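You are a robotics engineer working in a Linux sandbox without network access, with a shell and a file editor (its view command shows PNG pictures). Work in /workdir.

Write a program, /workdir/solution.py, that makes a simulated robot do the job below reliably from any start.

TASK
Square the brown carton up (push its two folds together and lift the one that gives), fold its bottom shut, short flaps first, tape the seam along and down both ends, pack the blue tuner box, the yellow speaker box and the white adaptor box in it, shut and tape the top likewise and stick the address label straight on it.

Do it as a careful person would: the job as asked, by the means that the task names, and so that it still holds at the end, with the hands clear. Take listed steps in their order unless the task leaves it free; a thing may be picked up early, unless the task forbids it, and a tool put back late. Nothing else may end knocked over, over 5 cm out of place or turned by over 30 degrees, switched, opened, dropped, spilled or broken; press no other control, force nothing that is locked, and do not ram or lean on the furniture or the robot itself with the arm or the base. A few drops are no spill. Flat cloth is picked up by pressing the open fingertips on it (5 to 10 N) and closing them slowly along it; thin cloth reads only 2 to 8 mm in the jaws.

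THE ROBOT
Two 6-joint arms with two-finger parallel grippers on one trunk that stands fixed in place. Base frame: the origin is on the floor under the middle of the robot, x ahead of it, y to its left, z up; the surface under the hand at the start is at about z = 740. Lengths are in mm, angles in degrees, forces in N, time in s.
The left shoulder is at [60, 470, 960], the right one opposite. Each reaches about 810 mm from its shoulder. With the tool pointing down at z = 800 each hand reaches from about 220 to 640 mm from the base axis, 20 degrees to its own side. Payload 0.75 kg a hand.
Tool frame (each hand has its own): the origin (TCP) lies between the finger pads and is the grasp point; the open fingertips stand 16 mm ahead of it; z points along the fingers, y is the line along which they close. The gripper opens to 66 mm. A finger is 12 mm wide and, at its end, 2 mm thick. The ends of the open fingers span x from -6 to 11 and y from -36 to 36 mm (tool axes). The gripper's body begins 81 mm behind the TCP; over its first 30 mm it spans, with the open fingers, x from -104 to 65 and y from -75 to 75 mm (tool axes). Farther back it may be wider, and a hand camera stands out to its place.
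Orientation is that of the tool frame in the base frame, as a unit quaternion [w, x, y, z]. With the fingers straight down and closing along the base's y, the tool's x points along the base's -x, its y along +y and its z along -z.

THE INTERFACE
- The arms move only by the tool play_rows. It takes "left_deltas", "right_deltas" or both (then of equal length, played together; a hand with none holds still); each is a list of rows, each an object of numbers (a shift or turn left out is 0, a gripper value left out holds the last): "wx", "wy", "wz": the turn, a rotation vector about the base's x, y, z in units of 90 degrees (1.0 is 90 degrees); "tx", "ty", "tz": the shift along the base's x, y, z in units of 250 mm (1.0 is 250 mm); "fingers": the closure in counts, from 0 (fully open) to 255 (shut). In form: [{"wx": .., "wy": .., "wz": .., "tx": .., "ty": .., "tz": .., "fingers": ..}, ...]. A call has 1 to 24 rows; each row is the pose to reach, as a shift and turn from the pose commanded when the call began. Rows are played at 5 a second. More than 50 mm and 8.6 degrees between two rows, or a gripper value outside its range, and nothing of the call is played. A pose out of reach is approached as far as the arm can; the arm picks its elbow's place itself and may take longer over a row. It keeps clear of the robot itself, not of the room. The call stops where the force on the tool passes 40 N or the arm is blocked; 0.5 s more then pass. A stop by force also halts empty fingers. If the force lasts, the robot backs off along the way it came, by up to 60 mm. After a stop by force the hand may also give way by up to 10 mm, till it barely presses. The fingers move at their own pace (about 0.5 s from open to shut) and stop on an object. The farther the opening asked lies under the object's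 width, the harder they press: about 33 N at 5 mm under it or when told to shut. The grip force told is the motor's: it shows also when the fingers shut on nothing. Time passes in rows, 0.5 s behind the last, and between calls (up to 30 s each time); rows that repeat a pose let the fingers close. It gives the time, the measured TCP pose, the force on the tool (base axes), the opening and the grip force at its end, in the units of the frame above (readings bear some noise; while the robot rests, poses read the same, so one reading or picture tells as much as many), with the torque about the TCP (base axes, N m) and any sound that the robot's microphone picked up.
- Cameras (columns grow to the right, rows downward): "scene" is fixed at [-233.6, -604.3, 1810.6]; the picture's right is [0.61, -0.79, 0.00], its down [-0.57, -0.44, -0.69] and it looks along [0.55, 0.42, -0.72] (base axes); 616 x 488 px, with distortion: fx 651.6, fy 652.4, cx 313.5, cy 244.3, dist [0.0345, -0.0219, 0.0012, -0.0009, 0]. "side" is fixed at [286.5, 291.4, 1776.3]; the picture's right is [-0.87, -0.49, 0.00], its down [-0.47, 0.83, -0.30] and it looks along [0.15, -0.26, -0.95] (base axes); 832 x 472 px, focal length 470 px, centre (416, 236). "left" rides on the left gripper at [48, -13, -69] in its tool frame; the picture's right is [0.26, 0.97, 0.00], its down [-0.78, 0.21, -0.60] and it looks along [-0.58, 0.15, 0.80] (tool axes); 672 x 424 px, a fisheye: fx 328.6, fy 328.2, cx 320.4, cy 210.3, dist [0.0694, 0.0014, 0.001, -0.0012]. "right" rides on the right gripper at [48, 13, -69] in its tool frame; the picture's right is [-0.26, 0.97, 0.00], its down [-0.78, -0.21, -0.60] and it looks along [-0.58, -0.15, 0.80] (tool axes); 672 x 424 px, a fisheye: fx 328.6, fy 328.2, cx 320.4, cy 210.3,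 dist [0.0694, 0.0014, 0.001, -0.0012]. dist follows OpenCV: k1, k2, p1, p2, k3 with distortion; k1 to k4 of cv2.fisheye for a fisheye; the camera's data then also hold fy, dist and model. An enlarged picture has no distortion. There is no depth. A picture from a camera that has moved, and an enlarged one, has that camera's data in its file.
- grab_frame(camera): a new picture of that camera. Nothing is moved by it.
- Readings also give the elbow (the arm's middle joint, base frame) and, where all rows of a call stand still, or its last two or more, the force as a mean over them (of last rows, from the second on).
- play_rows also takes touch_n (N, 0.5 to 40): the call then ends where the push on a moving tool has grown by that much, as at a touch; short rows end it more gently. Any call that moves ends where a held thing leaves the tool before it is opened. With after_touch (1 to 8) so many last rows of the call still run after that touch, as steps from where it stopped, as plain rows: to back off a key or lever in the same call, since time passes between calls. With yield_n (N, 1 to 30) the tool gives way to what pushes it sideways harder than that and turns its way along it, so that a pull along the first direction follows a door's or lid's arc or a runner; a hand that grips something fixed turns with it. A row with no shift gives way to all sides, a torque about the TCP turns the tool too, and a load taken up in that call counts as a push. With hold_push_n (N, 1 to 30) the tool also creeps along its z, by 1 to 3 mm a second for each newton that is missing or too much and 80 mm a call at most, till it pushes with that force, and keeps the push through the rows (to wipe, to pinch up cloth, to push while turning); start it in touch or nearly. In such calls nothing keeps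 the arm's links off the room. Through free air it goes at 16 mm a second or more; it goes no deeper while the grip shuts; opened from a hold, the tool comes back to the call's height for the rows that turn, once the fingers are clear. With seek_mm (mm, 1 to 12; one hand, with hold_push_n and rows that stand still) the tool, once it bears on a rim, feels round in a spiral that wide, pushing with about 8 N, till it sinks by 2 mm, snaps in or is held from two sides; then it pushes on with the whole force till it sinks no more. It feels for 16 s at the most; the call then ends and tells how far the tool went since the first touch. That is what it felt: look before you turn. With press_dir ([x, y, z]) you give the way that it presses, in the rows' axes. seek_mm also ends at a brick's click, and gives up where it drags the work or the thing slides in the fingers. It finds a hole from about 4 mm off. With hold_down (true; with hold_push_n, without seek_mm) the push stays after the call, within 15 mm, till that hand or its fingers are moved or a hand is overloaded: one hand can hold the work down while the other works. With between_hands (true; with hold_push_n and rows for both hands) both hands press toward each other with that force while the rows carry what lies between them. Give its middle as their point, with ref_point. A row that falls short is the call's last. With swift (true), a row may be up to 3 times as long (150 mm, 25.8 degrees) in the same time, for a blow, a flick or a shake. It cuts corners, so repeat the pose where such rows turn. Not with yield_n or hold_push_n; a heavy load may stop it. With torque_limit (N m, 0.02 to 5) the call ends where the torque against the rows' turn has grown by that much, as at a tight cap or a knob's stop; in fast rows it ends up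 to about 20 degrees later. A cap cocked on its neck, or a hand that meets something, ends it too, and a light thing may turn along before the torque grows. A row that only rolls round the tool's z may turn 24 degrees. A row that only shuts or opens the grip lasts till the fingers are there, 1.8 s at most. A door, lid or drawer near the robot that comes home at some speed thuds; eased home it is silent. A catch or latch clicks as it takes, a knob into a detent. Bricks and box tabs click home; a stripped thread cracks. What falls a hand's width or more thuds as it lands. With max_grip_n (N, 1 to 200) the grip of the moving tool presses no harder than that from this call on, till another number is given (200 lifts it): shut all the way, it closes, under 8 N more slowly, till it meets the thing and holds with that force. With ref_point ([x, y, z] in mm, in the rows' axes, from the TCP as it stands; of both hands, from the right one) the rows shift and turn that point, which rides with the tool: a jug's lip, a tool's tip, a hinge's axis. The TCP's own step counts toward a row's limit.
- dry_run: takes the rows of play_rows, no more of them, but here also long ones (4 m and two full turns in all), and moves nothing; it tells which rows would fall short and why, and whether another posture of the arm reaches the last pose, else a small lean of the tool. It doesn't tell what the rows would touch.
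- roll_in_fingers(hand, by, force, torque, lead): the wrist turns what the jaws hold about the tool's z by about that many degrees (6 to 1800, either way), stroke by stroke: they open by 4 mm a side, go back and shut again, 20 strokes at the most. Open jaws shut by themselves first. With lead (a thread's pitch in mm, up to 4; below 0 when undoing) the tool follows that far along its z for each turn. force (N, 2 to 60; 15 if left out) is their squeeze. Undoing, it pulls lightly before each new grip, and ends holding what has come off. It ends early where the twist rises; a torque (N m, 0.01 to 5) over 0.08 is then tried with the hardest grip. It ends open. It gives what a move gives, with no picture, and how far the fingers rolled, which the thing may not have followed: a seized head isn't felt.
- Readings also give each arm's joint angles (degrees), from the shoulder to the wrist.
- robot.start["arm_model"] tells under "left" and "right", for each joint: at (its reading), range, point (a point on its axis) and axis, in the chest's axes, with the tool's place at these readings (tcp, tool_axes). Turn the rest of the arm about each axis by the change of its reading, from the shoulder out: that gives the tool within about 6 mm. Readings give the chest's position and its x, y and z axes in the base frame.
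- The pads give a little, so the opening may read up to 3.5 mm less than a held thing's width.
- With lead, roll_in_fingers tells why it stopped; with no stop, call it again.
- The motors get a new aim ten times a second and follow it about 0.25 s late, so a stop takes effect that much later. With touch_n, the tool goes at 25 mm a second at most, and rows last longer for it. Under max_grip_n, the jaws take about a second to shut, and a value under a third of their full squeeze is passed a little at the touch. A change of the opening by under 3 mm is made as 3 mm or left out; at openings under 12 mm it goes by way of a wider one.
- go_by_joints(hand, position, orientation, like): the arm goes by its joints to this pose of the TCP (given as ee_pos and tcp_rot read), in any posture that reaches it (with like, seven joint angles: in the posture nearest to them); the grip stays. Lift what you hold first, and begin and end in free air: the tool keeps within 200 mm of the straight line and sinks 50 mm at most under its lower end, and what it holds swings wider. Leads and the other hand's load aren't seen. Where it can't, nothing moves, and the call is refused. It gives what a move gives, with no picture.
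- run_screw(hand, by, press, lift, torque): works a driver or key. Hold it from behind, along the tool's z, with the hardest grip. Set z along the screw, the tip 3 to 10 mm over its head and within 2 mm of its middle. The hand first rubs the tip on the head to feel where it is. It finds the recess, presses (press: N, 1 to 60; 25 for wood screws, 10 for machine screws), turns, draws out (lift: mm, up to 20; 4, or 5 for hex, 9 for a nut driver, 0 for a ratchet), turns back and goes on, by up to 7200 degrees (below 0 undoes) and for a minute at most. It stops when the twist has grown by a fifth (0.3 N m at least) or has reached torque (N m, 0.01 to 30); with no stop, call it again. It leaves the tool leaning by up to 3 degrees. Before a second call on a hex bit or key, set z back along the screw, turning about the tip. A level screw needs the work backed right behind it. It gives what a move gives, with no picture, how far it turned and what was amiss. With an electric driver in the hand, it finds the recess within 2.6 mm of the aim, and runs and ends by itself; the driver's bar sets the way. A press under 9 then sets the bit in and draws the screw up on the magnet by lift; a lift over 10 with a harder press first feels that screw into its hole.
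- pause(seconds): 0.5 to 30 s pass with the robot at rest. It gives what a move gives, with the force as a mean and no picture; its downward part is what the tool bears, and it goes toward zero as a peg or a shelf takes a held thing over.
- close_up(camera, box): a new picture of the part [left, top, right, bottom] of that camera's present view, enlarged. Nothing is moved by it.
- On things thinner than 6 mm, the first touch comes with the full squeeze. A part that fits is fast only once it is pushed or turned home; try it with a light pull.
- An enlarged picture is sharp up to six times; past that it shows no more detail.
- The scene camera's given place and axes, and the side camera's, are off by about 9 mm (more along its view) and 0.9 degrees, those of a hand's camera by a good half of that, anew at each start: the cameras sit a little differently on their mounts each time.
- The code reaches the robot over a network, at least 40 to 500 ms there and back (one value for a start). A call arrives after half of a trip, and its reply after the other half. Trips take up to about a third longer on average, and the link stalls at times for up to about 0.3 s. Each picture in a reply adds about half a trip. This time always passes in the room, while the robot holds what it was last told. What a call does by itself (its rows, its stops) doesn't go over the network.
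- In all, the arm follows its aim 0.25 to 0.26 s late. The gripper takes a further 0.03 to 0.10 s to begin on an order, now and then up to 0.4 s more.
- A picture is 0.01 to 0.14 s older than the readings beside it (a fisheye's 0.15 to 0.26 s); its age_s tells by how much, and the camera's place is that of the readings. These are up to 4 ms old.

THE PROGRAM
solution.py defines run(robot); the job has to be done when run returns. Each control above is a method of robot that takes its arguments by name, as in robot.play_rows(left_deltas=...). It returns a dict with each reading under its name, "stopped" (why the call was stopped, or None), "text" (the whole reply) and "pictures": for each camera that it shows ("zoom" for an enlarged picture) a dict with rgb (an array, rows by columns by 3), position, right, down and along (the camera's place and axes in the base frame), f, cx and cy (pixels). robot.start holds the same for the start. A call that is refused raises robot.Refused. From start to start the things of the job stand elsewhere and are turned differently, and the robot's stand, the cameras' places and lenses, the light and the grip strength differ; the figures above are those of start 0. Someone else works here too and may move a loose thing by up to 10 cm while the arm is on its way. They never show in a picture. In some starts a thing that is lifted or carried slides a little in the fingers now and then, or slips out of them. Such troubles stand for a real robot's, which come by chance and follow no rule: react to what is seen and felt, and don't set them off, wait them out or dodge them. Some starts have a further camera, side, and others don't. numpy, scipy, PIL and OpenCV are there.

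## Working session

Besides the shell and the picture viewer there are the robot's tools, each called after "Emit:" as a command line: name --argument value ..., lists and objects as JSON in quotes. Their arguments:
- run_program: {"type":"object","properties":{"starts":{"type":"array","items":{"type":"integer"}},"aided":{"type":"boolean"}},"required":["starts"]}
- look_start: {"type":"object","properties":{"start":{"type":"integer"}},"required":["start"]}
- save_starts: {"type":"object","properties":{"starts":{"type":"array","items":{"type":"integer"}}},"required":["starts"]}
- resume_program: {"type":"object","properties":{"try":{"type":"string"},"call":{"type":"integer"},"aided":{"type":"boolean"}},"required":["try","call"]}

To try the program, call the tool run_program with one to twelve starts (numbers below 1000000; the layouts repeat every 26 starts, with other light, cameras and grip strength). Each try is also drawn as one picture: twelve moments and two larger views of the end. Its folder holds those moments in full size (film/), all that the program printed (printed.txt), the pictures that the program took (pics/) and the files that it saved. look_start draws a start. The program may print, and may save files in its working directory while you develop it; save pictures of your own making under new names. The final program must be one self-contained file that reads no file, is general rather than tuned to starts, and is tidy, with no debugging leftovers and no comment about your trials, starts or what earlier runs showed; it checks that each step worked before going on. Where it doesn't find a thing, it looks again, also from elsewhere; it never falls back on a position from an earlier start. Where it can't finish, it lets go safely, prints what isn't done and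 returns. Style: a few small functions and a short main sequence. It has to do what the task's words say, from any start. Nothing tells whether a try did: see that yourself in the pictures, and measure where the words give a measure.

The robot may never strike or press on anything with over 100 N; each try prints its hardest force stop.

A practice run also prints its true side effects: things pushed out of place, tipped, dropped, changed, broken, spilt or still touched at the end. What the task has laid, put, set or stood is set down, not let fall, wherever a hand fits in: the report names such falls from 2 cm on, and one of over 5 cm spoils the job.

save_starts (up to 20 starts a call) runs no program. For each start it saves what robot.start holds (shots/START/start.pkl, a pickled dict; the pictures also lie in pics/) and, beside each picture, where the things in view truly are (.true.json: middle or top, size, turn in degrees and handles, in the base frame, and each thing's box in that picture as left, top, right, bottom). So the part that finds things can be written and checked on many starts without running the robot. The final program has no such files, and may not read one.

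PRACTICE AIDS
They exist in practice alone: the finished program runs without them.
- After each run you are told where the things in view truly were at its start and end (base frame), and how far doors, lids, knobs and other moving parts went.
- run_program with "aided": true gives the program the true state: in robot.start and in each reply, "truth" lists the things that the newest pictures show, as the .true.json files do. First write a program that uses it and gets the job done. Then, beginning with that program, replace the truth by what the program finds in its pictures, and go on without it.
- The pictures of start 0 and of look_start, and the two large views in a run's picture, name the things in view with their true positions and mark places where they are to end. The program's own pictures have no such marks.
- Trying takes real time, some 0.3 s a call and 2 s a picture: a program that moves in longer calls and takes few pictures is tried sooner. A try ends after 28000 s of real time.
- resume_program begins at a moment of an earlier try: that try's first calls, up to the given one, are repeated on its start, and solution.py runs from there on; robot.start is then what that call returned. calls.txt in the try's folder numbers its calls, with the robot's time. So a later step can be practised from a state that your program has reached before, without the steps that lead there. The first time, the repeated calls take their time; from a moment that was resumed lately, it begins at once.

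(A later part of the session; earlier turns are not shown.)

```bash
cd /workdir; cat p/g_flaps.py p/h_tape.py p/i_pack.py
```

```text
from f_carton import *


# ---------------------------------------------------------------- moving the square carton

def carry(bot, goal, lift):
    """Takes the carton by its upright front flap and sets it down at the goal."""
    start, right = bot.carton.frame, bot.right
    grasp = hand(put(panel(FRONT), [FLAP - 27, 0, 0]), 90, 25, 180)
    way = [up(blend(start, goal, share), lift) @ grasp for share in np.linspace(0, 1, 4)]
    bot.travel(right, up(start @ grasp, 55), start @ grasp, *way, gap=46)
    bot.move(right.to(start @ grasp), mm=12)
    bot.grip([right], 0)
    held = right.gap > 1
    if held:
        bot.move(right.to(*way), mm=12, deg=4)
        bot.move(right.to(goal @ grasp), mm=4, rest=1)
    bot.grip([right], 46)
    bot.move(right.to(up(right.goal(), 60)), mm=15)
    see_carton(bot, goal if held else start)


def bring(bot, x, y, yaw, lift):
    goal = resting(bot, level(x, y, 0, yaw))
    for _ in range(3):
        far, angle = apart(bot.carton.frame, goal)
        if far < 18 and angle < 6:
            return
        carry(bot, goal, lift)
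    check(apart(bot.carton.frame, goal)[0] < 30, 'the carton does not come along')


def bring_to_tape(bot, lift):
    bring(bot, 412, in_lane(bot, -30, 75), 57, lift)


def turn_back(bot):
    """Slides the taped carton, between both hands, till its seam runs across the table again."""
    start, goal = bot.carton.frame, resting(bot, level(410, in_lane(bot, -10, 35), 0))
    left, right = bot.arms

    def ends(frame, off=0.0):
        turned = np.clip(sin(yaw_of(frame)) / 0.73, 0, 1)
        return frame @ hand([0, 129 + off, 0], -90, 28), frame @ hand([0, -128 - off, 0], 90 - 25 * turned, 54 - 9 * turned, 15 * turned)
    way = [ends(blend(start, goal, share)) for share in (0.25, 0.5, 0.75, 1)]
    for arm, gap, *poses in zip(bot.arms, (OPEN, 0), ends(start, 30), *way):
        bot.travel(arm, up(poses[0], 80), *poses, gap=gap)
    bot.move(*(arm.to(T) for arm, T in zip(bot.arms, ends(start, 20))), mm=20, free=True)
    bot.move(*(arm.to(T, push=-6 * arm.side * start[:3, 1]) for arm, T in zip(bot.arms, ends(start))), mm=6)
    bot.move(*(arm.to(*poses, push=-6 * arm.side * Y) for arm, *poses in zip(bot.arms, *way)), mm=12, deg=4, rest=1)
    bot.move(*(arm.to(T, up(T, 90), push=NONE) for arm, T in zip(bot.arms, ends(goal, 22))), mm=12)
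    see_carton(bot, goal)
    check(abs(yaw_of(bot.carton.frame)) < 20, 'the carton is not turned back')


def quarter_turn(bot, spot, lean, roll, x):
    """Pinches the carton's ends at `spot` and rolls it a quarter turn toward the robot: the left hand turns it, the right is its pivot."""
    start, (left, right) = bot.carton.frame, bot.arms
    seam, pivot = start[:3, 1], put(start, [spot[0], 0, spot[1]])

    def rolled(angle, height, there=1):
        turn = about(pivot, twist(np.r_[NONE, -angle * seam]))
        return resting(bot, shift(*there * ([x, in_lane(bot, -10, 35)] - pivot[:2])) @ turn @ start, height)

    def ends(frame, off=0.0):
        return (frame @ hand([spot[0], 124 + off + 6 * abs(sin(lean)), spot[1]], -90, 90 + lean, roll),
                hand(put(frame, [spot[0], -125 - off, spot[1]]), yaw_of(start) + 90, 78))
    goal = rolled(90, 0)
    way = [ends(frame) for frame in [rolled(0, 14, 0)] + [rolled(angle, 14) for angle in (0, 22, 45, 60, 75, 90)]]
    for arm, gap, *poses in zip(bot.arms, (OPEN, 0), ends(start, 18), *way):
        bot.travel(arm, up(poses[0], 70), *poses, gap=gap)
    bot.move(*(arm.to(T) for arm, T in zip(bot.arms, ends(start, 16))), mm=15, free=True)
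    bot.move(*(arm.to(T, push=-14 * arm.side * seam) for arm, T in zip(bot.arms, ends(start))), mm=3, rest=1)
    bot.move(*(arm.to(*poses) for arm, *poses in zip(bot.arms, *way)), mm=6, deg=4)
    bot.move(*(arm.to(T) for arm, T in zip(bot.arms, ends(goal))), mm=4, rest=1)
    bot.move(*(arm.to(T, push=NONE) for arm, T in zip(bot.arms, ends(goal, 15))), mm=5)
    bot.move(*(arm.to(up(T, 70)) for arm, T in zip(bot.arms, ends(goal, 18))), mm=20)
    see_carton(bot, goal, give=(1, 1, 1, 1, 1, 3))


def lay_down(bot):
    quarter_turn(bot, (35, -5), 0, 0, 410)


def set_upright(bot):
    quarter_turn(bot, (30, -26), 12, 180, 375)
    carton = bot.carton
    carton.frame, carton.angles = carton.frame @ ry(180), np.array([90, 0, 0, 0, 0, 90.0])


# ---------------------------------------------------------------- folding the flaps

def poke(frame, side, angle, radius=65, off=2.0, along=0.0):
    """The shut fingers on the outside of an upper flap that stands at this angle."""
    heading = (40, -90, 230, 90)[side]
    lean = np.interp(angle, (45, 100, 145), (35, 25, 10)) if side % 2 else 40
    return frame @ hand(put(panel(side, 90, angle), [radius, 0, -off]) + along * Y, heading, lean, 180)


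def pokes(frame, side, angles, along=0.0):
    return [poke(frame, side, angle, np.interp(angle, (45, 90), (66, 60)), along=along) for angle in angles]


def reach_flap(bot, arm, side, along=0.0):
    frame = bot.carton.frame
    bot.travel(arm, poke(frame, side, 0, 125, 28, along), *pokes(frame, side, (0, 45, 100), along), gap=0)
    bot.move(arm.to(poke(frame, side, 0, 66, 22, along)), free=True)


def fold_pair(bot, sides, furthest):
    """Folds two facing flaps in at once, so that the pushes cancel, and lets them spring back."""
    frame = bot.carton.frame
    for arm, side in zip(bot.arms, sides):
        reach_flap(bot, arm, side)
    bot.move(*(arm.to(*pokes(frame, side, np.minimum((0, 20, 45, 70, 100, 125), most))) for arm, side, most in zip(bot.arms, sides, furthest)), mm=9)
    bot.move(*(arm.to(*pokes(frame, side, np.minimum((100, 70, 45), most)), poke(frame, side, 25, 120))
               for arm, side, most in zip(bot.arms, sides, furthest)), mm=14)


def crease(bot, arms):
    """Pinches each arm's short flap flat against its wall; after that it stays down by itself."""
    def astride(arm, depth):
        return bot.carton.frame @ hand(put(panel(2 - arm.side), [-depth, 0, 0]) + 6 * X, 0, 12)
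    for arm in arms:
        bot.travel(arm, astride(arm, -105), astride(arm, 30), gap=OPEN)
    bot.move(*(arm.to(astride(arm, -45)) for arm in arms), free=True)
    bot.move(*(arm.to(astride(arm, 30)) for arm in arms), mm=10)
    for gap in (27, 10, OPEN):
        bot.grip(arms, gap)
    bot.move(*(arm.to(astride(arm, -105)) for arm in arms), mm=15)


def fold_bottom_short_flaps(bot):
    fold_pair(bot, (LEFT, RIGHT), (125, 125))
    see_carton(bot, upper=(0, 66, 0, 66), give=(1, 3, 8, 3, 8, 0))
    crease(bot, bot.arms)
    see_carton(bot, upper=(0, 100, 0, 100), give=(1, 3, 8, 3, 8, 0))


def fold_top_short_flaps(bot):
    """The boxes lie under the left flap, so only the right one can be pinched."""
    fold_pair(bot, (LEFT, RIGHT), (98, 125))
    see_carton(bot, upper=(0, 50, 0, 66), give=(1, 3, 8, 3, 8, 0))
    crease(bot, [bot.right])
    see_carton(bot, upper=(0, 50, 0, 95), give=(1, 3, 8, 3, 8, 0))


def holding(frame, height, along=72):
    """The open left fingers, one on each long flap."""
    return frame @ hand([0, along, TOP + height], -90, 43)


def hold_shut(bot):
    frame, left = bot.carton.frame, bot.left
    bot.travel(left, holding(frame, 100), holding(frame, 0), gap=OPEN)
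    bot.move(left.to(holding(frame, 0)), mm=8)
    bot.move(left.to(left.q, push=-12 * Z), rest=2)
    check(left.at()[2, 3] - left.goal()[2, 3] < 18, 'the long flaps do not go down')
    bot.carton.angles[1:5] = 88


def fold_bottom_long_flaps(bot):
    bring_to_tape(bot, 12)
    fold_pair(bot, (BACK, FRONT), (100, 100))
    see_carton(bot, upper=(48, 95, 48, 95), give=(1, 10, 1, 10, 1, 0))
    check(bot.carton.angles[[1, 3]].min() > 30, 'the long flaps are not folded')


def fold_top_long_flaps(bot):
    """The left hand keeps its short flap down till the right one has folded the front flap over it."""
    bring_to_tape(bot, 4)
    frame, (left, right) = bot.carton.frame, bot.arms

    def press(angle, radius):
        return frame @ hand(put(panel(LEFT, 90, angle), [radius, 0, -2]) + 30 * X, 180, 10, 180)
    bot.travel(left, up(press(30, 65), 70), press(30, 65), press(99, 58), gap=0)
    reach_flap(bot, right, FRONT, -40)
    bot.move(left.to(press(30, 65)), mm=20, free=True)
    bot.move(left.to(press(55, 62), press(80, 60), press(99, 58)), mm=8)
    bot.move(left.to(left.q, push=-10 * Z), rest=2)
    bot.move(right.to(*pokes(frame, FRONT, (0, 20, 45, 70, 90), -40)), mm=8)
    bot.move(right.to(right.q, push=-10 * Z), rest=2)
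    bot.move(left.to(press(88, 58), up(press(88, 58), 90), push=NONE), mm=15)
    bot.carton.angles[1:5] = 88, 90, 0, 90
    reach_flap(bot, left, BACK, 30)
    bot.move(left.to(*pokes(frame, BACK, (0, 20, 45, 70, 100), 30)), mm=8)
    bot.move(left.to(*pokes(frame, BACK, (70, 45), 30), poke(frame, BACK, 25, 120, along=30)), mm=12)
    bot.carton.angles[1 + BACK] = 48
    hold_shut(bot)
    bot.move(right.to(poke(frame, FRONT, 70, along=-40), poke(frame, FRONT, 45, 110, along=-40), push=NONE), mm=12)
from g_flaps import *


# ---------------------------------------------------------------- taping

ROLLER = shift(139, -52, 0)
HEAD_DOWN = pose(NONE, np.column_stack([-Z, -Y, -X]))
GUN_MASS = 0.37


def poised(bend):
    """The right arm clear of the table, its wrist bent by this much."""
    return np.array([10, -30, 120, 0, bend, 0.0])


def through_straight_wrist(bot, bend):
    """Takes the poised wrist to the other side of straight, with no row ending near that singular posture."""
    right, way = bot.right, np.sign(bend)
    near = [poised(right.offset[4] + way * angle) for angle in (-2.1, 6.1)]
    bot.move(right.to(near[0]), deg=4)
    bot.move(right.to(near[1]), mm=48, deg=8.4)
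    bot.move(right.to(poised(bend)), deg=4, free=True)


def take_gun(bot):
    """Takes the gun from above by its handle, near the roll. It then hangs head down, and tipping the hand back levels it in the fingers."""
    right, gun = bot.right, bot.gun
    bot.find(gun, [right], offsets=CLOSE, enough=0.35)
    for skew in (0, -5, 5, -9, 9):
        grasp = hand([-50, -17, -21], skew, 0, 180)
        if right.posture([up(gun.frame @ grasp, height) for height in (300, 0)]) is not None:
            break
    pick = gun.frame @ grasp
    bot.travel(right, up(pick, 90), pick, gap=52)
    bot.move(right.to(up(pick, 45)), mm=20, free=True)
    bot.move(right.to(pick), mm=10, rest=1)
    bot.grip([right], 0, max_grip_n=200)
    check(20 < right.gap < 36, 'the gun is not in the fingers')
    right.take(gun, inv(hand([-50, -17, -21], 0, 0, 180)), GUN_MASS)
    bot.move(right.to(up(pick, 30)), mm=8)
    bot.move(right.to(up(pick, 300)), mm=14)
    bot.move(right.to(poised(75)), deg=5, free=True)
    through_straight_wrist(bot, -55)
    bot.move(right.to(poised(-20)), deg=4, free=True)
    see_gun_in_hand(bot)


def see_gun_in_hand(bot):
    bot.look(bot.right)


def rolling(bot, along, height, slope, wrung=0.0):
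    """The hand's pose that puts the roller here over the seam, the handle at this slope, and wrings it against the grip."""
    frame = bot.carton.frame
    T = frame @ shift(0, along, TOP + height) @ rx(slope - 90) @ HEAD_DOWN @ inv(bot.right.grasp @ ROLLER)
    return moved(T, np.r_[NONE, wrung * frame[:3, 0]])


def roll(bot, *stations, push=None, **options):
    force = None if push is None else push[0] * bot.carton.frame[:3, 1] + push[1] * Z
    bot.move(bot.right.to(*(rolling(bot, *station) for station in stations), push=force), **options)


def tape_first_end(bot):
    """Up the end wall and over its edge."""
    bot.travel(bot.right, *(rolling(bot, *s) for s in ((-175, 80, 90), (-155, -40, 94), (0, 16, 90), (137, 4, 40), (135, -44, 40, -14))), bend=-1, deg=4)
    see_gun_in_hand(bot)
    bot.right.tip = (bot.right.grasp @ ROLLER)[:3, 3]
    roll(bot, (-165, -26, 94), (-150, -38, 94), mm=10, deg=4, free=True)
    roll(bot, (-138, -38, 94, 3), push=(4, 0), mm=6)
    roll(bot, (-138, -38, 94, 15), push=(5.5, 0), deg=3, rest=1)
    roll(bot, (-138, 2, 94, 20), push=(6, 2), mm=6)
    roll(bot, (-138, 2, 92, 2), push=(1.5, 2), deg=4)
    roll(bot, (-135, 15, 90), (-126, 25, 90), push=(2, 2), mm=4)
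    roll(bot, (-119, 21, 90), (-114, 16, 90), push=(2, -3), mm=4)
    roll(bot, (-95, 16, 90), push=(2, -9), mm=5)


def pinning(frame, height):
    """The shut left fingers on the back flap, out of the gun's way."""
    return frame @ hand([64, 20, TOP + height], 204, 55)


def tape_top(bot):
    """Along the seam; halfway the tape holds the flaps, and the left hand moves aside to hold the carton."""
    frame, left = bot.carton.frame, bot.left
    roll(bot, (-10, 16, 90), mm=10)
    bot.move(left.to(holding(frame, 15), holding(frame, 45, 110), push=NONE), mm=12)
    bot.travel(left, pinning(frame, 40), pinning(frame, 0), gap=0)
    bot.move(left.to(pinning(frame, 0), push=-14 * Z), mm=8)
    roll(bot, (90, 16, 90), (115, 16, 86), mm=8)


def tape_last_end(bot):
    """Over the edge, down the end wall, and the blade tipped into the tape."""
    roll(bot, (126, 17, 82), (139, 13, 76), push=(2, 0), mm=4)
    roll(bot, (140, 9, 55), (137, 4, 40), push=(0, 0), mm=6, deg=4)
    roll(bot, (135, 6, 38, -11), push=(-5.5, 0), deg=2)
    roll(bot, (135, -24, 38, -17), push=(-6, 0), mm=6)
    roll(bot, (134, -26, 48, -14), (136, -28, 58, -12), mm=6, deg=2)
    roll(bot, (140, -30, 52), push=(0, 0), deg=3)
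    roll(bot, (162, -30, 50), mm=8)


def lay_gun(bot):
    """Back on its place: head first, and then the handle down in an arc about the head."""
    right, gun = bot.right, bot.gun
    right.tip = TIP * Z
    bot.move(right.to(up(right.goal(), 85)), mm=12)
    bot.move(right.to(moved(right.goal(), np.r_[0, 0, 100, -30 * bot.carton.frame[:3, 1]])), mm=20, deg=4)
    bot.move(right.to(poised(-20)), mm=25, free=True)
    through_straight_wrist(bot, 75)
    see_gun_in_hand(bot)
    for skew in (0, -5, 5, -9, 9):
        arc = [gun.frame @ about([153, -17, -29], rz(skew) @ ry(angle)) @ hand([-50, -17, -21], 0, 0, 180) for angle in (48, 40, 30, 20, 10, 0)]
        if right.posture([up(arc[0], 120), *arc]) is not None:
            break
    bot.travel(right, up(arc[0], 120), *arc, mm=25)
    bot.move(right.to(up(arc[0], 30)), mm=15, free=True)
    bot.move(right.to(*arc), mm=8)
    bot.grip([right], 52)
    right.take(None)
    bot.move(right.to(up(arc[-1], 100)), mm=20)


def tape(bot):
    if not bot.left.push.any():
        hold_shut(bot)
    take_gun(bot)
    bot.heard = []
    tape_first_end(bot)
    tape_top(bot)
    tape_last_end(bot)
    bot.move(bot.left.to(pinning(bot.carton.frame, 40), push=NONE), mm=10)
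    bot.travel(bot.left, PARK, gap=OPEN)
    lay_gun(bot)
    see_carton(bot, upper=88)
from h_tape import *


# ---------------------------------------------------------------- packing

FLOOR = -HALF + 1.5 * CARD
BERTHS = (55, 3, 12), (61, 43, 13), (-8, -2, 0)


def pack_box(bot, box, berth):
    """Lays a box crosswise in the carton. A berth is its place along the seam, its height over the floor and its tilt."""
    left, frame, (along, height, tilt) = bot.left, bot.carton.frame, berth
    bot.find(box, [left], offsets=CLOSE, enough=0.45)
    length, width, thickness = np.ptp(box.blocks()[0], axis=0)
    grasp = hand([28, 0, thickness / 2 - 18], 0, 25)
    over = frame @ shift(0, 25, FLOOR + 195) @ grasp
    mouth = frame @ shift(0, along - tilt / 2, FLOOR + 125) @ rx(tilt) @ grasp
    rest = frame @ shift(0, along, FLOOR + height + (thickness + width * sin(tilt)) / 2) @ rx(tilt) @ grasp
    picks = sorted((box.frame @ rz(turn) @ grasp for turn in (0, 180)), key=lambda T: apart(T, over)[1])
    pick = next((T for T in picks if left.posture([up(T, 60), T, up(T, 190), over, mouth, rest]) is not None), None)
    check(pick is not None, 'the %s is out of reach' % box.name)
    bot.travel(left, up(pick, 60), pick, gap=OPEN)
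    bot.move(left.to(up(pick, 35)), free=True)
    bot.move(left.to(pick), mm=8)
    bot.grip([left], 0, max_grip_n=15)
    bot.grip([left], 0)
    check(abs(left.gap - width) < 6, 'the %s is not in the fingers' % box.name)
    left.take(box, inv(grasp), 0.15)
    bot.move(left.to(up(pick, 30)), mm=10)
    bot.move(left.to(up(pick, 190), over), mm=25, free=True)
    bot.move(left.to(mouth), mm=12, free=True)
    bot.move(left.to(rest), mm=8)
    bot.grip([left], width + 8)
    left.take(None)
    del bot.things[box.name]
    bot.move(left.to(mouth, over), mm=14)


def pack(bot):
    see_carton(bot)
    bring(bot, 400, max(-35, in_lane(bot, -10, 35)), 0, 8)
    for box, berth in zip(bot.boxes, BERTHS):
        pack_box(bot, box, berth)
    see_carton(bot)


# ---------------------------------------------------------------- labelling

def by_edge(frame, x, z, pitch):
    """The right fingers, one above the other, at the label's near end."""
    return frame @ shift(x, 0, z) @ ry(pitch) @ hand(NONE, -30, 90, 90)


def stick_label(bot):
    left, right, label = bot.left, bot.right, bot.label
    spot = bot.carton.frame @ level(-45, 0, TOP, 90)

    def dab(x, z):
        return spot @ hand([x, 0, z], 180, 43)
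    bot.find(label, [right], offsets=CLOSE)
    bot.travel(right, by_edge(label.frame, -90, 40, 38), by_edge(label.frame, -80, 0, 38), by_edge(label.frame, -41, 0, 38), gap=27)
    bot.move(right.to(by_edge(label.frame, -70, 0, 38)), mm=12, free=True)
    bot.move(right.to(by_edge(label.frame, -41, 0, 38)), mm=6)
    bot.grip([right], 0)
    bot.move(right.to(by_edge(label.frame, -46, 20, 38), by_edge(label.frame, -51, 55, 38), by_edge(label.frame, -51, 130, 30)), mm=8)
    bot.travel(left, dab(110, 110), dab(40, 0), dab(-40, 0), gap=40)
    bot.travel(right, by_edge(spot, -15, 130, 25), by_edge(spot, -33, 10, 40))
    bot.move(right.to(by_edge(spot, -15, 70, 25)), mm=15, free=True)
    bot.move(right.to(by_edge(spot, -23, 45, 27), by_edge(spot, -30, 25, 32), by_edge(spot, -33, 10, 40)), mm=5)
    bot.move(left.to(dab(35, 25)), free=True)
    bot.move(left.to(dab(35, 0), push=-8 * Z), mm=5, rest=1)
    bot.grip([right], 12)
    bot.move(right.to(by_edge(spot, -62, 12, 40), by_edge(spot, -90, 25, 40)), mm=5)
    bot.move(right.to(by_edge(spot, -130, 110, 40)), free=True)
    for last, x in ((35, 0), (0, -38)):
        bot.move(left.to(dab(last, 14), dab(x, 14), push=NONE), mm=10)
        bot.move(left.to(dab(x, 0), push=-8 * Z), mm=5, rest=1)
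    bot.move(left.to(dab(-38, 30), dab(20, 100), push=NONE), mm=12)
    see_carton(bot)


# ---------------------------------------------------------------- the job

STEPS = (survey, pop, stand_up, shear, fold_bottom_short_flaps, fold_bottom_long_flaps, tape, turn_back, lay_down, set_upright,
         pack, fold_top_short_flaps, fold_top_long_flaps, tape, stick_label)


def run(robot):
    bot = Bot(robot)
    for step in STEPS:
        step(bot)
```

```bash
cd /workdir; cat dev/dbg.py; cat dev/fake.py; cat dev/mk.sh; cat t/h54.py
```

```text
def truth_line(b):
    t = b.truth; s = []
    c = t.get('brown carton')
    if c: s.append('C %s yaw %s tilt %s' % (c['centre'], c['yaw'], c['tilt']))
    for n, v in t.items():
        if 'now' in v: s.append("%s=%.1f" % (''.join(w[0] for w in n.split()[2:]), v['now']))
    b.say("   TRUTH", ' '.join(s))

def peek(b, cam='scene', p=None, mm=260):
    pic = b.robot.start['pictures'].get(cam)
    if p is None: b.shot(cam)
    else: b.shot(cam, around(pic, p, mm))
    truth_line(b)

def tool(tip, z, y=None, x=None, ahead=17):
    R = aim(z, y, x)
    return pose(np.asarray(tip, float) - ahead * R[:, 2], R)

import pickle, os, traceback
def keep(b, name, **extra):
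    """State for resume_program."""
    b.say('KEEP', name, 'call', b.calls)
    pickle.dump(({k: getattr(b, k) for k in ('q', 'drag', 'cmd', 'bias', 'mount', 'calls', 'truth')}, extra, {k: v for k, v in b.last.items() if k != 'pictures'}), open(name + '.pkl', 'wb'))

def restore(b, path):
    state, extra, b.last = pickle.load(open(path, 'rb'))
    for k, v in state.items(): setattr(b, k, v)
    return extra

def slim(v):
    return {k: x for k, x in v.items() if k not in ('smooth', 'chroma', 'clear')}

SCENE = {}
def cams(run='009_start7'):
    import json
    for c in ('scene', 'side'):
        d = json.load(open(f'/workdir/runs/{run}/pics/000_{c}.json'))
        d = {k: (np.array(v) if isinstance(v, list) else v) for k, v in d.items()}
        d['rgb'] = cv2.imread(f'/workdir/runs/{run}/pics/000_{c}.png'); SCENE[c] = d

def peek(b, cam='scene', p=None, mm=260):
    if p is None: b.shot(cam)
    else: b.shot(cam, around(SCENE.get(cam) or b.robot.start['pictures'][cam], p, mm))
    truth_line(b)
cosd = lambda a: np.cos(np.radians(a))
sind = lambda a: np.sin(np.radians(a))
def gunline(b, h='right'):
    g = b.truth.get('red tape gun'); T = b.at(h)
    if g: b.say('   GUN', g['centre'], 'yaw', g['yaw'], 'tilt', g['tilt'], g['size'], 'in tool: centre', put(np.linalg.inv(T), g['centre']), 'handle', put(np.linalg.inv(T), g['handles'][0]))
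    b.say('   OTHER', [t for n, t in b.truth.items() if 'tape' in n and 'gun' not in n])
def gun_at(K, p, beta, go=-X):
    back = go * cosd(beta) + Z * sind(beta); z = np.cross(Z, go); x = -back
    return pose(p, np.column_stack([x, np.cross(z, x), z])) @ np.linalg.inv(K)
def droop(d, c):
    return pose(c, np.column_stack([[-cosd(d), 0, sind(d)], Y, [-sind(d), 0, -cosd(d)]])) @ pose([142.5, -51.5, 1])
NAMES = ('front', 'left', 'back', 'right')
def true_carton(b, guess=None):
    """C, wall, bottom, top from the truth; angles not in view keep their last values."""
    t = b.truth; s = b.__dict__.setdefault('ts', dict(wall=2.0, bottom=[0] * 4, top=[0] * 4))
    for n in ('left', 'right', 'back'):
        w = t.get('brown carton %s wall' % n)
        if w: s['wall'] = w['now'] if n != 'back' else 180 - w['now']
    seen = ''
    for e in ('bottom', 'top'):
        for i, n in enumerate(NAMES):
            f = t.get('brown carton %s %s flap' % (n, e))
            if f: s[e][i] = f['now']
            seen += ' %s%.0f' % ('' if i else e[0] + ':', f['now']) if f else ' %s-' % ('' if i else e[0] + ':')
    M = carton(s['wall'], s['bottom'], s['top']).mean(1); A, B = [], []
    for i, n in enumerate(NAMES):
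        for k, name in enumerate(('brown carton %s wall' % n if i else 'brown carton', 'brown carton %s bottom flap' % n, 'brown carton %s top flap' % n)):
            if name in t: A.append(M[3 * i + k]); B.append(t[name]['centre'])
    if len(A) < 4: b.say('   TRUE too few', seen); return None, s
    A, B = np.array(A), np.array(B); R = Rot.align_vectors(B - B.mean(0), A - A.mean(0))[0].as_matrix()
    C = pose(B.mean(0) - R @ A.mean(0), R)
    b.say('   TRUE mid', put(C, M[::3].mean(0)).round(), 'x', (100 * R[:, 0]).round(), 'y', (100 * R[:, 1]).round(), 'wall %.1f' % s['wall'], seen, 'res %.1f' % np.abs(put(C, A) - B).max())
    return C, s

def watch(b, p=(420, 0, 860), mm=260, cam='scene'):
    b.shot(cam, around(SCENE.get(cam) or b.robot.start['pictures'][cam], p, mm))
    return true_carton(b)

def panel(i, wall=90.0, end=-1, angle=0.0):
    """Frame of a flap in the carton's frame: origin mid-hinge, x out along the flap, z toward its inner face."""
    lean = 170 * np.array([0, -np.cos(np.radians(wall)), np.sin(np.radians(wall))])
    ring = [np.array([0, -120., -85]), np.array([0, 120., -85])]; ring += [ring[1] + lean, ring[0] + lean]
    a, c = ring[i], ring[(i + 1) % 4]; inward = np.cross(X, unit(c - a))
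    d = end * X * cosd(angle) + inward * sind(angle); n = inward * cosd(angle) - end * X * sind(angle)
    return pose((a + c) / 2 - 2 * inward + end * (50.7, 46.7)[i % 2] * X, np.column_stack([d, np.cross(n, d), n]))
def show_ik(h, poses, q=None):
    q = np.array([0, 0, 0, 0, 60, 0.]) if q is None else q
    for T in poses:
        n = ik(h, T, q); print('  ik', T[:3, 3].round(), (100 * T[:3, 2]).round(), n if n is None else n.round())
        q = q if n is None else n
def stood(p, yaw=0.0):
    """Carton frame, bottom up, y along +Y."""
    return pose([p[0], p[1], TABLE + 137.2], rz(yaw) @ np.column_stack([-Z, Y, X]))
def poke(C, i, a, r, tilt, off=2.0, end=-1, yaw=0):
    F = C @ panel(i, 90, end, a); inward = rz(yaw) @ C[:3, :3] @ panel(i, 90, end, 0)[:3, 2]
    return tool(put(F, [r, 0, -off]), -Z * cosd(tilt) + inward * sind(tilt), x=inward)
def up(T, d): return pose([0, 0, d]) @ T
def back(T, d): return T @ pose([0, 0, -d])
def goto(b, h, poses, **k):
    q = posture(h, poses, b.q[h])
    if q is None: show_ik(h, poses); raise ValueError('no posture')
    return b.move(**{h: q}, free=1, **k)
def gun_grip(d, gx=-50):
    """Roller frame in the tool, flipped grip."""
    K = droop(d, [0, 0, 0]); pivot = put(K @ np.linalg.inv(pose([142.5, -51.5, 1])), [gx, -17, -4])
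    return pose([0, 0, 0], rz(180)) @ pose([0, 0, 5] - pivot) @ K
def gunline(b, h='right'):
    g = b.truth.get('red tape gun'); I = np.linalg.inv(b.at(h))
    if g:
        c, k = put(I, g['centre']), put(I, g['handles'][0]); d = c - k
        b.say('   GUN', g['centre'], 'yaw', g['yaw'], 'tilt', g['tilt'], 'in tool', c, k, 'droop %.1f twist %.1f' % (np.degrees(np.arctan2(d[2], d[0])), np.degrees(np.arctan2(-d[1], np.hypot(d[0], d[2]))) - 10.3))
    o = [t for n, t in b.truth.items() if 'tape' in n and 'gun' not in n]
    if o: b.say('   OTHER', o)
def gun_true(b, h='right'):
    """Roller frame in the tool from the truth (flipped grip)."""
    g = b.truth['red tape gun']; I = np.linalg.inv(b.at(h))
    c, k = put(I, g['centre']), put(I, g['handles'][0]); d = c - k
    return pose(c, rz(180) @ droop(np.degrees(np.arctan2(d[2], d[0])), [0, 0, 0])[:3, :3]) @ pose([142.5, -51.5, 1])
def names(b):
    b.say('   NAMES', [n for n in b.truth if 'brown carton' not in n])
def gun_true(b, h='right', twist=True):
    """Roller frame in the tool from the truth (flipped grip)."""
    g = b.truth['red tape gun']; I = np.linalg.inv(b.at(h))
    c, k = put(I, g['centre']), put(I, g['handles'][0]); d = unit(c - k)
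    Rm = lambda x: rz(180 + x[1]) @ droop(x[0], [0, 0, 0])[:3, :3]
    x = least_squares(lambda x: Rm(x) @ unit([93.5, 17, 0]) - d, [0, 0]).x
    b.dt = x
    return pose(c, Rm(x)) @ pose([142.5, -51.5, 1])
def roller(b, C, top=52.7):
    if 'red tape gun' not in b.truth: return
    T = b.at('right') @ gun_true(b); p = put(np.linalg.inv(C), T[:3, 3]); hd = -C[:3, :3].T @ T[:3, 0]; s = np.sign(C[2, 0])
    b.say('   ROLLER y %.0f up %.0f side %.0f beta %.0f droop %.1f twist %.1f' % (p[1], s * p[0] - top, p[2], np.degrees(np.arctan2(s * hd[0], hd[1])), *b.dt), [t for n, t in b.truth.items() if 'tape' in n and 'gun' not in n] or '')
def cam_at(b, h, eye, at, down=-Z):
    """Tool pose that puts the hand's camera at eye looking at a point."""
    z = unit(np.asarray(at, float) - eye); return pose(eye, aim(z, y=down)) @ np.linalg.inv(b.mount[h])
FAKE_OK = 'fake' not in os.getcwd()
"""Offline check of solution.py: follows the rows exactly, no physics. usage: fake.py [state.pkl]"""
import sys, os, pickle, importlib.util, numpy as np
os.makedirs('/tmp/fake', exist_ok=True); os.chdir('/tmp/fake')
spec = importlib.util.spec_from_file_location('sol', '/workdir/solution.py'); S = importlib.util.module_from_spec(spec); spec.loader.exec_module(S)
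start = pickle.load(open('/workdir/shots/7/start.pkl', 'rb'))
class Fake:
    class Refused(Exception): pass
    def __init__(s): s.start = start
    def grab_frame(s, camera): return {'truth': list(s.bot.truth.values()) if hasattr(s, 'bot') else [], 'pictures': {camera: start['pictures'].get(camera, start['pictures']['scene'])}}
    def close_up(s, camera, box): return s.grab_frame(camera)
    def pause(s, seconds): return s.bot.last
fake = Fake()
from scipy.spatial import cKDTree
def cloud(blocks):
    t = np.linspace(0, 1, 8); w = np.array([[(a if i & 4 else 1 - a) * (b if i & 2 else 1 - b) * (c if i & 1 else 1 - c) for i in range(8)] for a in t for b in t for c in t if {a, b, c} & {0, 1}])
    return (w @ blocks).reshape(-1, 3)
def dist(P, c, size, yaw):
    d = np.abs((P - c) @ S.rz(yaw)) - np.array(size) / 2
    return (np.linalg.norm(np.maximum(d, 0), axis=1) + np.minimum(d.max(1), 0)).min()
OBST = {'blue': ([547, 318, 768], [120, 50, 40], -86), 'yellow': ([452, 317, 766], [110, 42, 36], -89), 'white': ([352, 316, 772], [140, 54, 48], -92),
        'oboard': ([442, 317, 744], [220, 340, 8], -89), 'feeder': ([539, -356, 786], [118, 120, 75], -95)}
def play(self, paths, fingers={}, free=False, push={}, **kw):
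    fake.bot = self; self.calls += 1; last = dict(self.last); msg = ''
    for h, path in paths.items():
        self.q[h] = q = path[-1]
        last[h + '_joint angles'] = np.insert(q - self.error(h, q), 2, 0)
        if fingers.get(h) is not None: last[h + '_finger_gap'] = 66 * (1 - fingers[h] / 255)
        P = np.concatenate([cloud(S.hand_blocks(S.fk(h, p), last[h + '_finger_gap'])) for p in path])
        low = min(S.hand_blocks(S.fk(h, p), last[h + '_finger_gap'])[2:, :, 2].min() for p in path)
        near = min((dist(P, *o), n) for n, o in OBST.items())
        W = np.concatenate([cloud(S.arm_blocks(h, p)[:-1]) for p in path]); body = np.maximum(W[:, 0] - 190, W[:, 2] - 838).min()
        if body < 20: msg += ' BODY %.0f' % body
        msg += ' %s q %s low %.0f tip %.0f %s %.0f' % (h[0], q.round(), low - 740, P[:, 2].min() - 740, near[1], near[0])
    if len(paths):
        A, B = (cloud(S.arm_blocks(h, self.q[h])) for h in S.SIDE)
        msg += ' | %.0f' % cKDTree(A).query(B)[0].min()
    last['stopped'] = None; self.last = last
    self.say('  #%d n=%d' % (self.calls, len(path)) + msg)
    return True
S.Bot.play = play
S.Bot.swing = lambda self, h, q: play(self, {h: list(np.linspace(self.q[h], q, 12))})
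S.Bot.say = lambda self, *a: print(*a)
S.peek = lambda *a, **k: None
S.keep = lambda *a, **k: None
S.run(fake)
#!/bin/bash
# usage: mk.sh exp.py  -> concatenates the library files and the experiment into solution.py
cd /workdir/dev; cat "$@" | grep -v '^from \(core\|kin\|bot\|arm\|see\|steps\) import' > ../solution.py
"""views of data run 054 for the new library"""
import sys, pickle, glob, time, os
sys.path.insert(0,'/workdir/p')
from d_things import *
from multiprocessing import Pool
cv2.setNumThreads(1); np.set_printoptions(precision=1,suppress=True,linewidth=200)
RUNS=sorted(glob.glob('/workdir/runs/054_*'),key=lambda r:int(r.split('start')[1]))
def load(R):
    L=pickle.load(open(R+'/calls.pkl','rb')); st=L[0][2]; arms=[Arm(n,st) for n in ('left','right')]; views=[]; truth={t['name']:t for t in st['truth']}
    files=[f for f in sorted(glob.glob(R+'/pics/*.png')) if '/000_' not in f]
    for i,(name,kw,r) in enumerate(L[1:],1):
        if name=='play_rows': [a.read(r) for a in arms]
        if name=='grab_frame':
            h=kw['camera']; p=dict(r['pictures'][h],rgb=cv2.imread(files[len(views)])[...,::-1]); k=h=='right'
            views.append(View(p,arms[k],arms[1-k])); truth.update({t['name']:t for t in r['truth']})
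    return arms,views,truth
def flat(): return Thing('carton',[BROWN],carton_shape,level(450,-20,747)@LYING,[2,0,0,0,0,0])
def one(R):
    arms,views,truth=load(R); c=flat(); t=time.time(); f=calibrate(arms,views[:12],c); T=truth['brown carton']
    p=put(c.frame,[-5,85,0]); old=pickle.load(open(R+'/truebias.pkl','rb'))[0]
    pickle.dump([(a.offset,a.mount,a.cast,a.past_fingers) for a in arms],open(R+'/new.pkl','wb'))
    return '%s t%.0f f%.2f dC %s dyaw %.1f '%(R[-7:],time.time()-t,f,p[:2]-T['centre'][:2],yaw_of(c.frame)-90-T['yaw'])+' '.join('%s %s c%s'%(a.offset-old[a.name][:6],(a.mount-a.given_mount)[:3,3].round(),(a.cast*100).round().astype(int)) for a in arms)
def ready(R):
    arms,views,truth=load(R)
    for a,v in zip(arms,pickle.load(open(R+'/new.pkl','rb'))): a.offset,a.mount,a.cast,a.past_fingers=v
    for v in views: v.settle()
    return arms,views,truth
if __name__=='__main__':
    for s in Pool(2).imap(one,RUNS): print(s)
```

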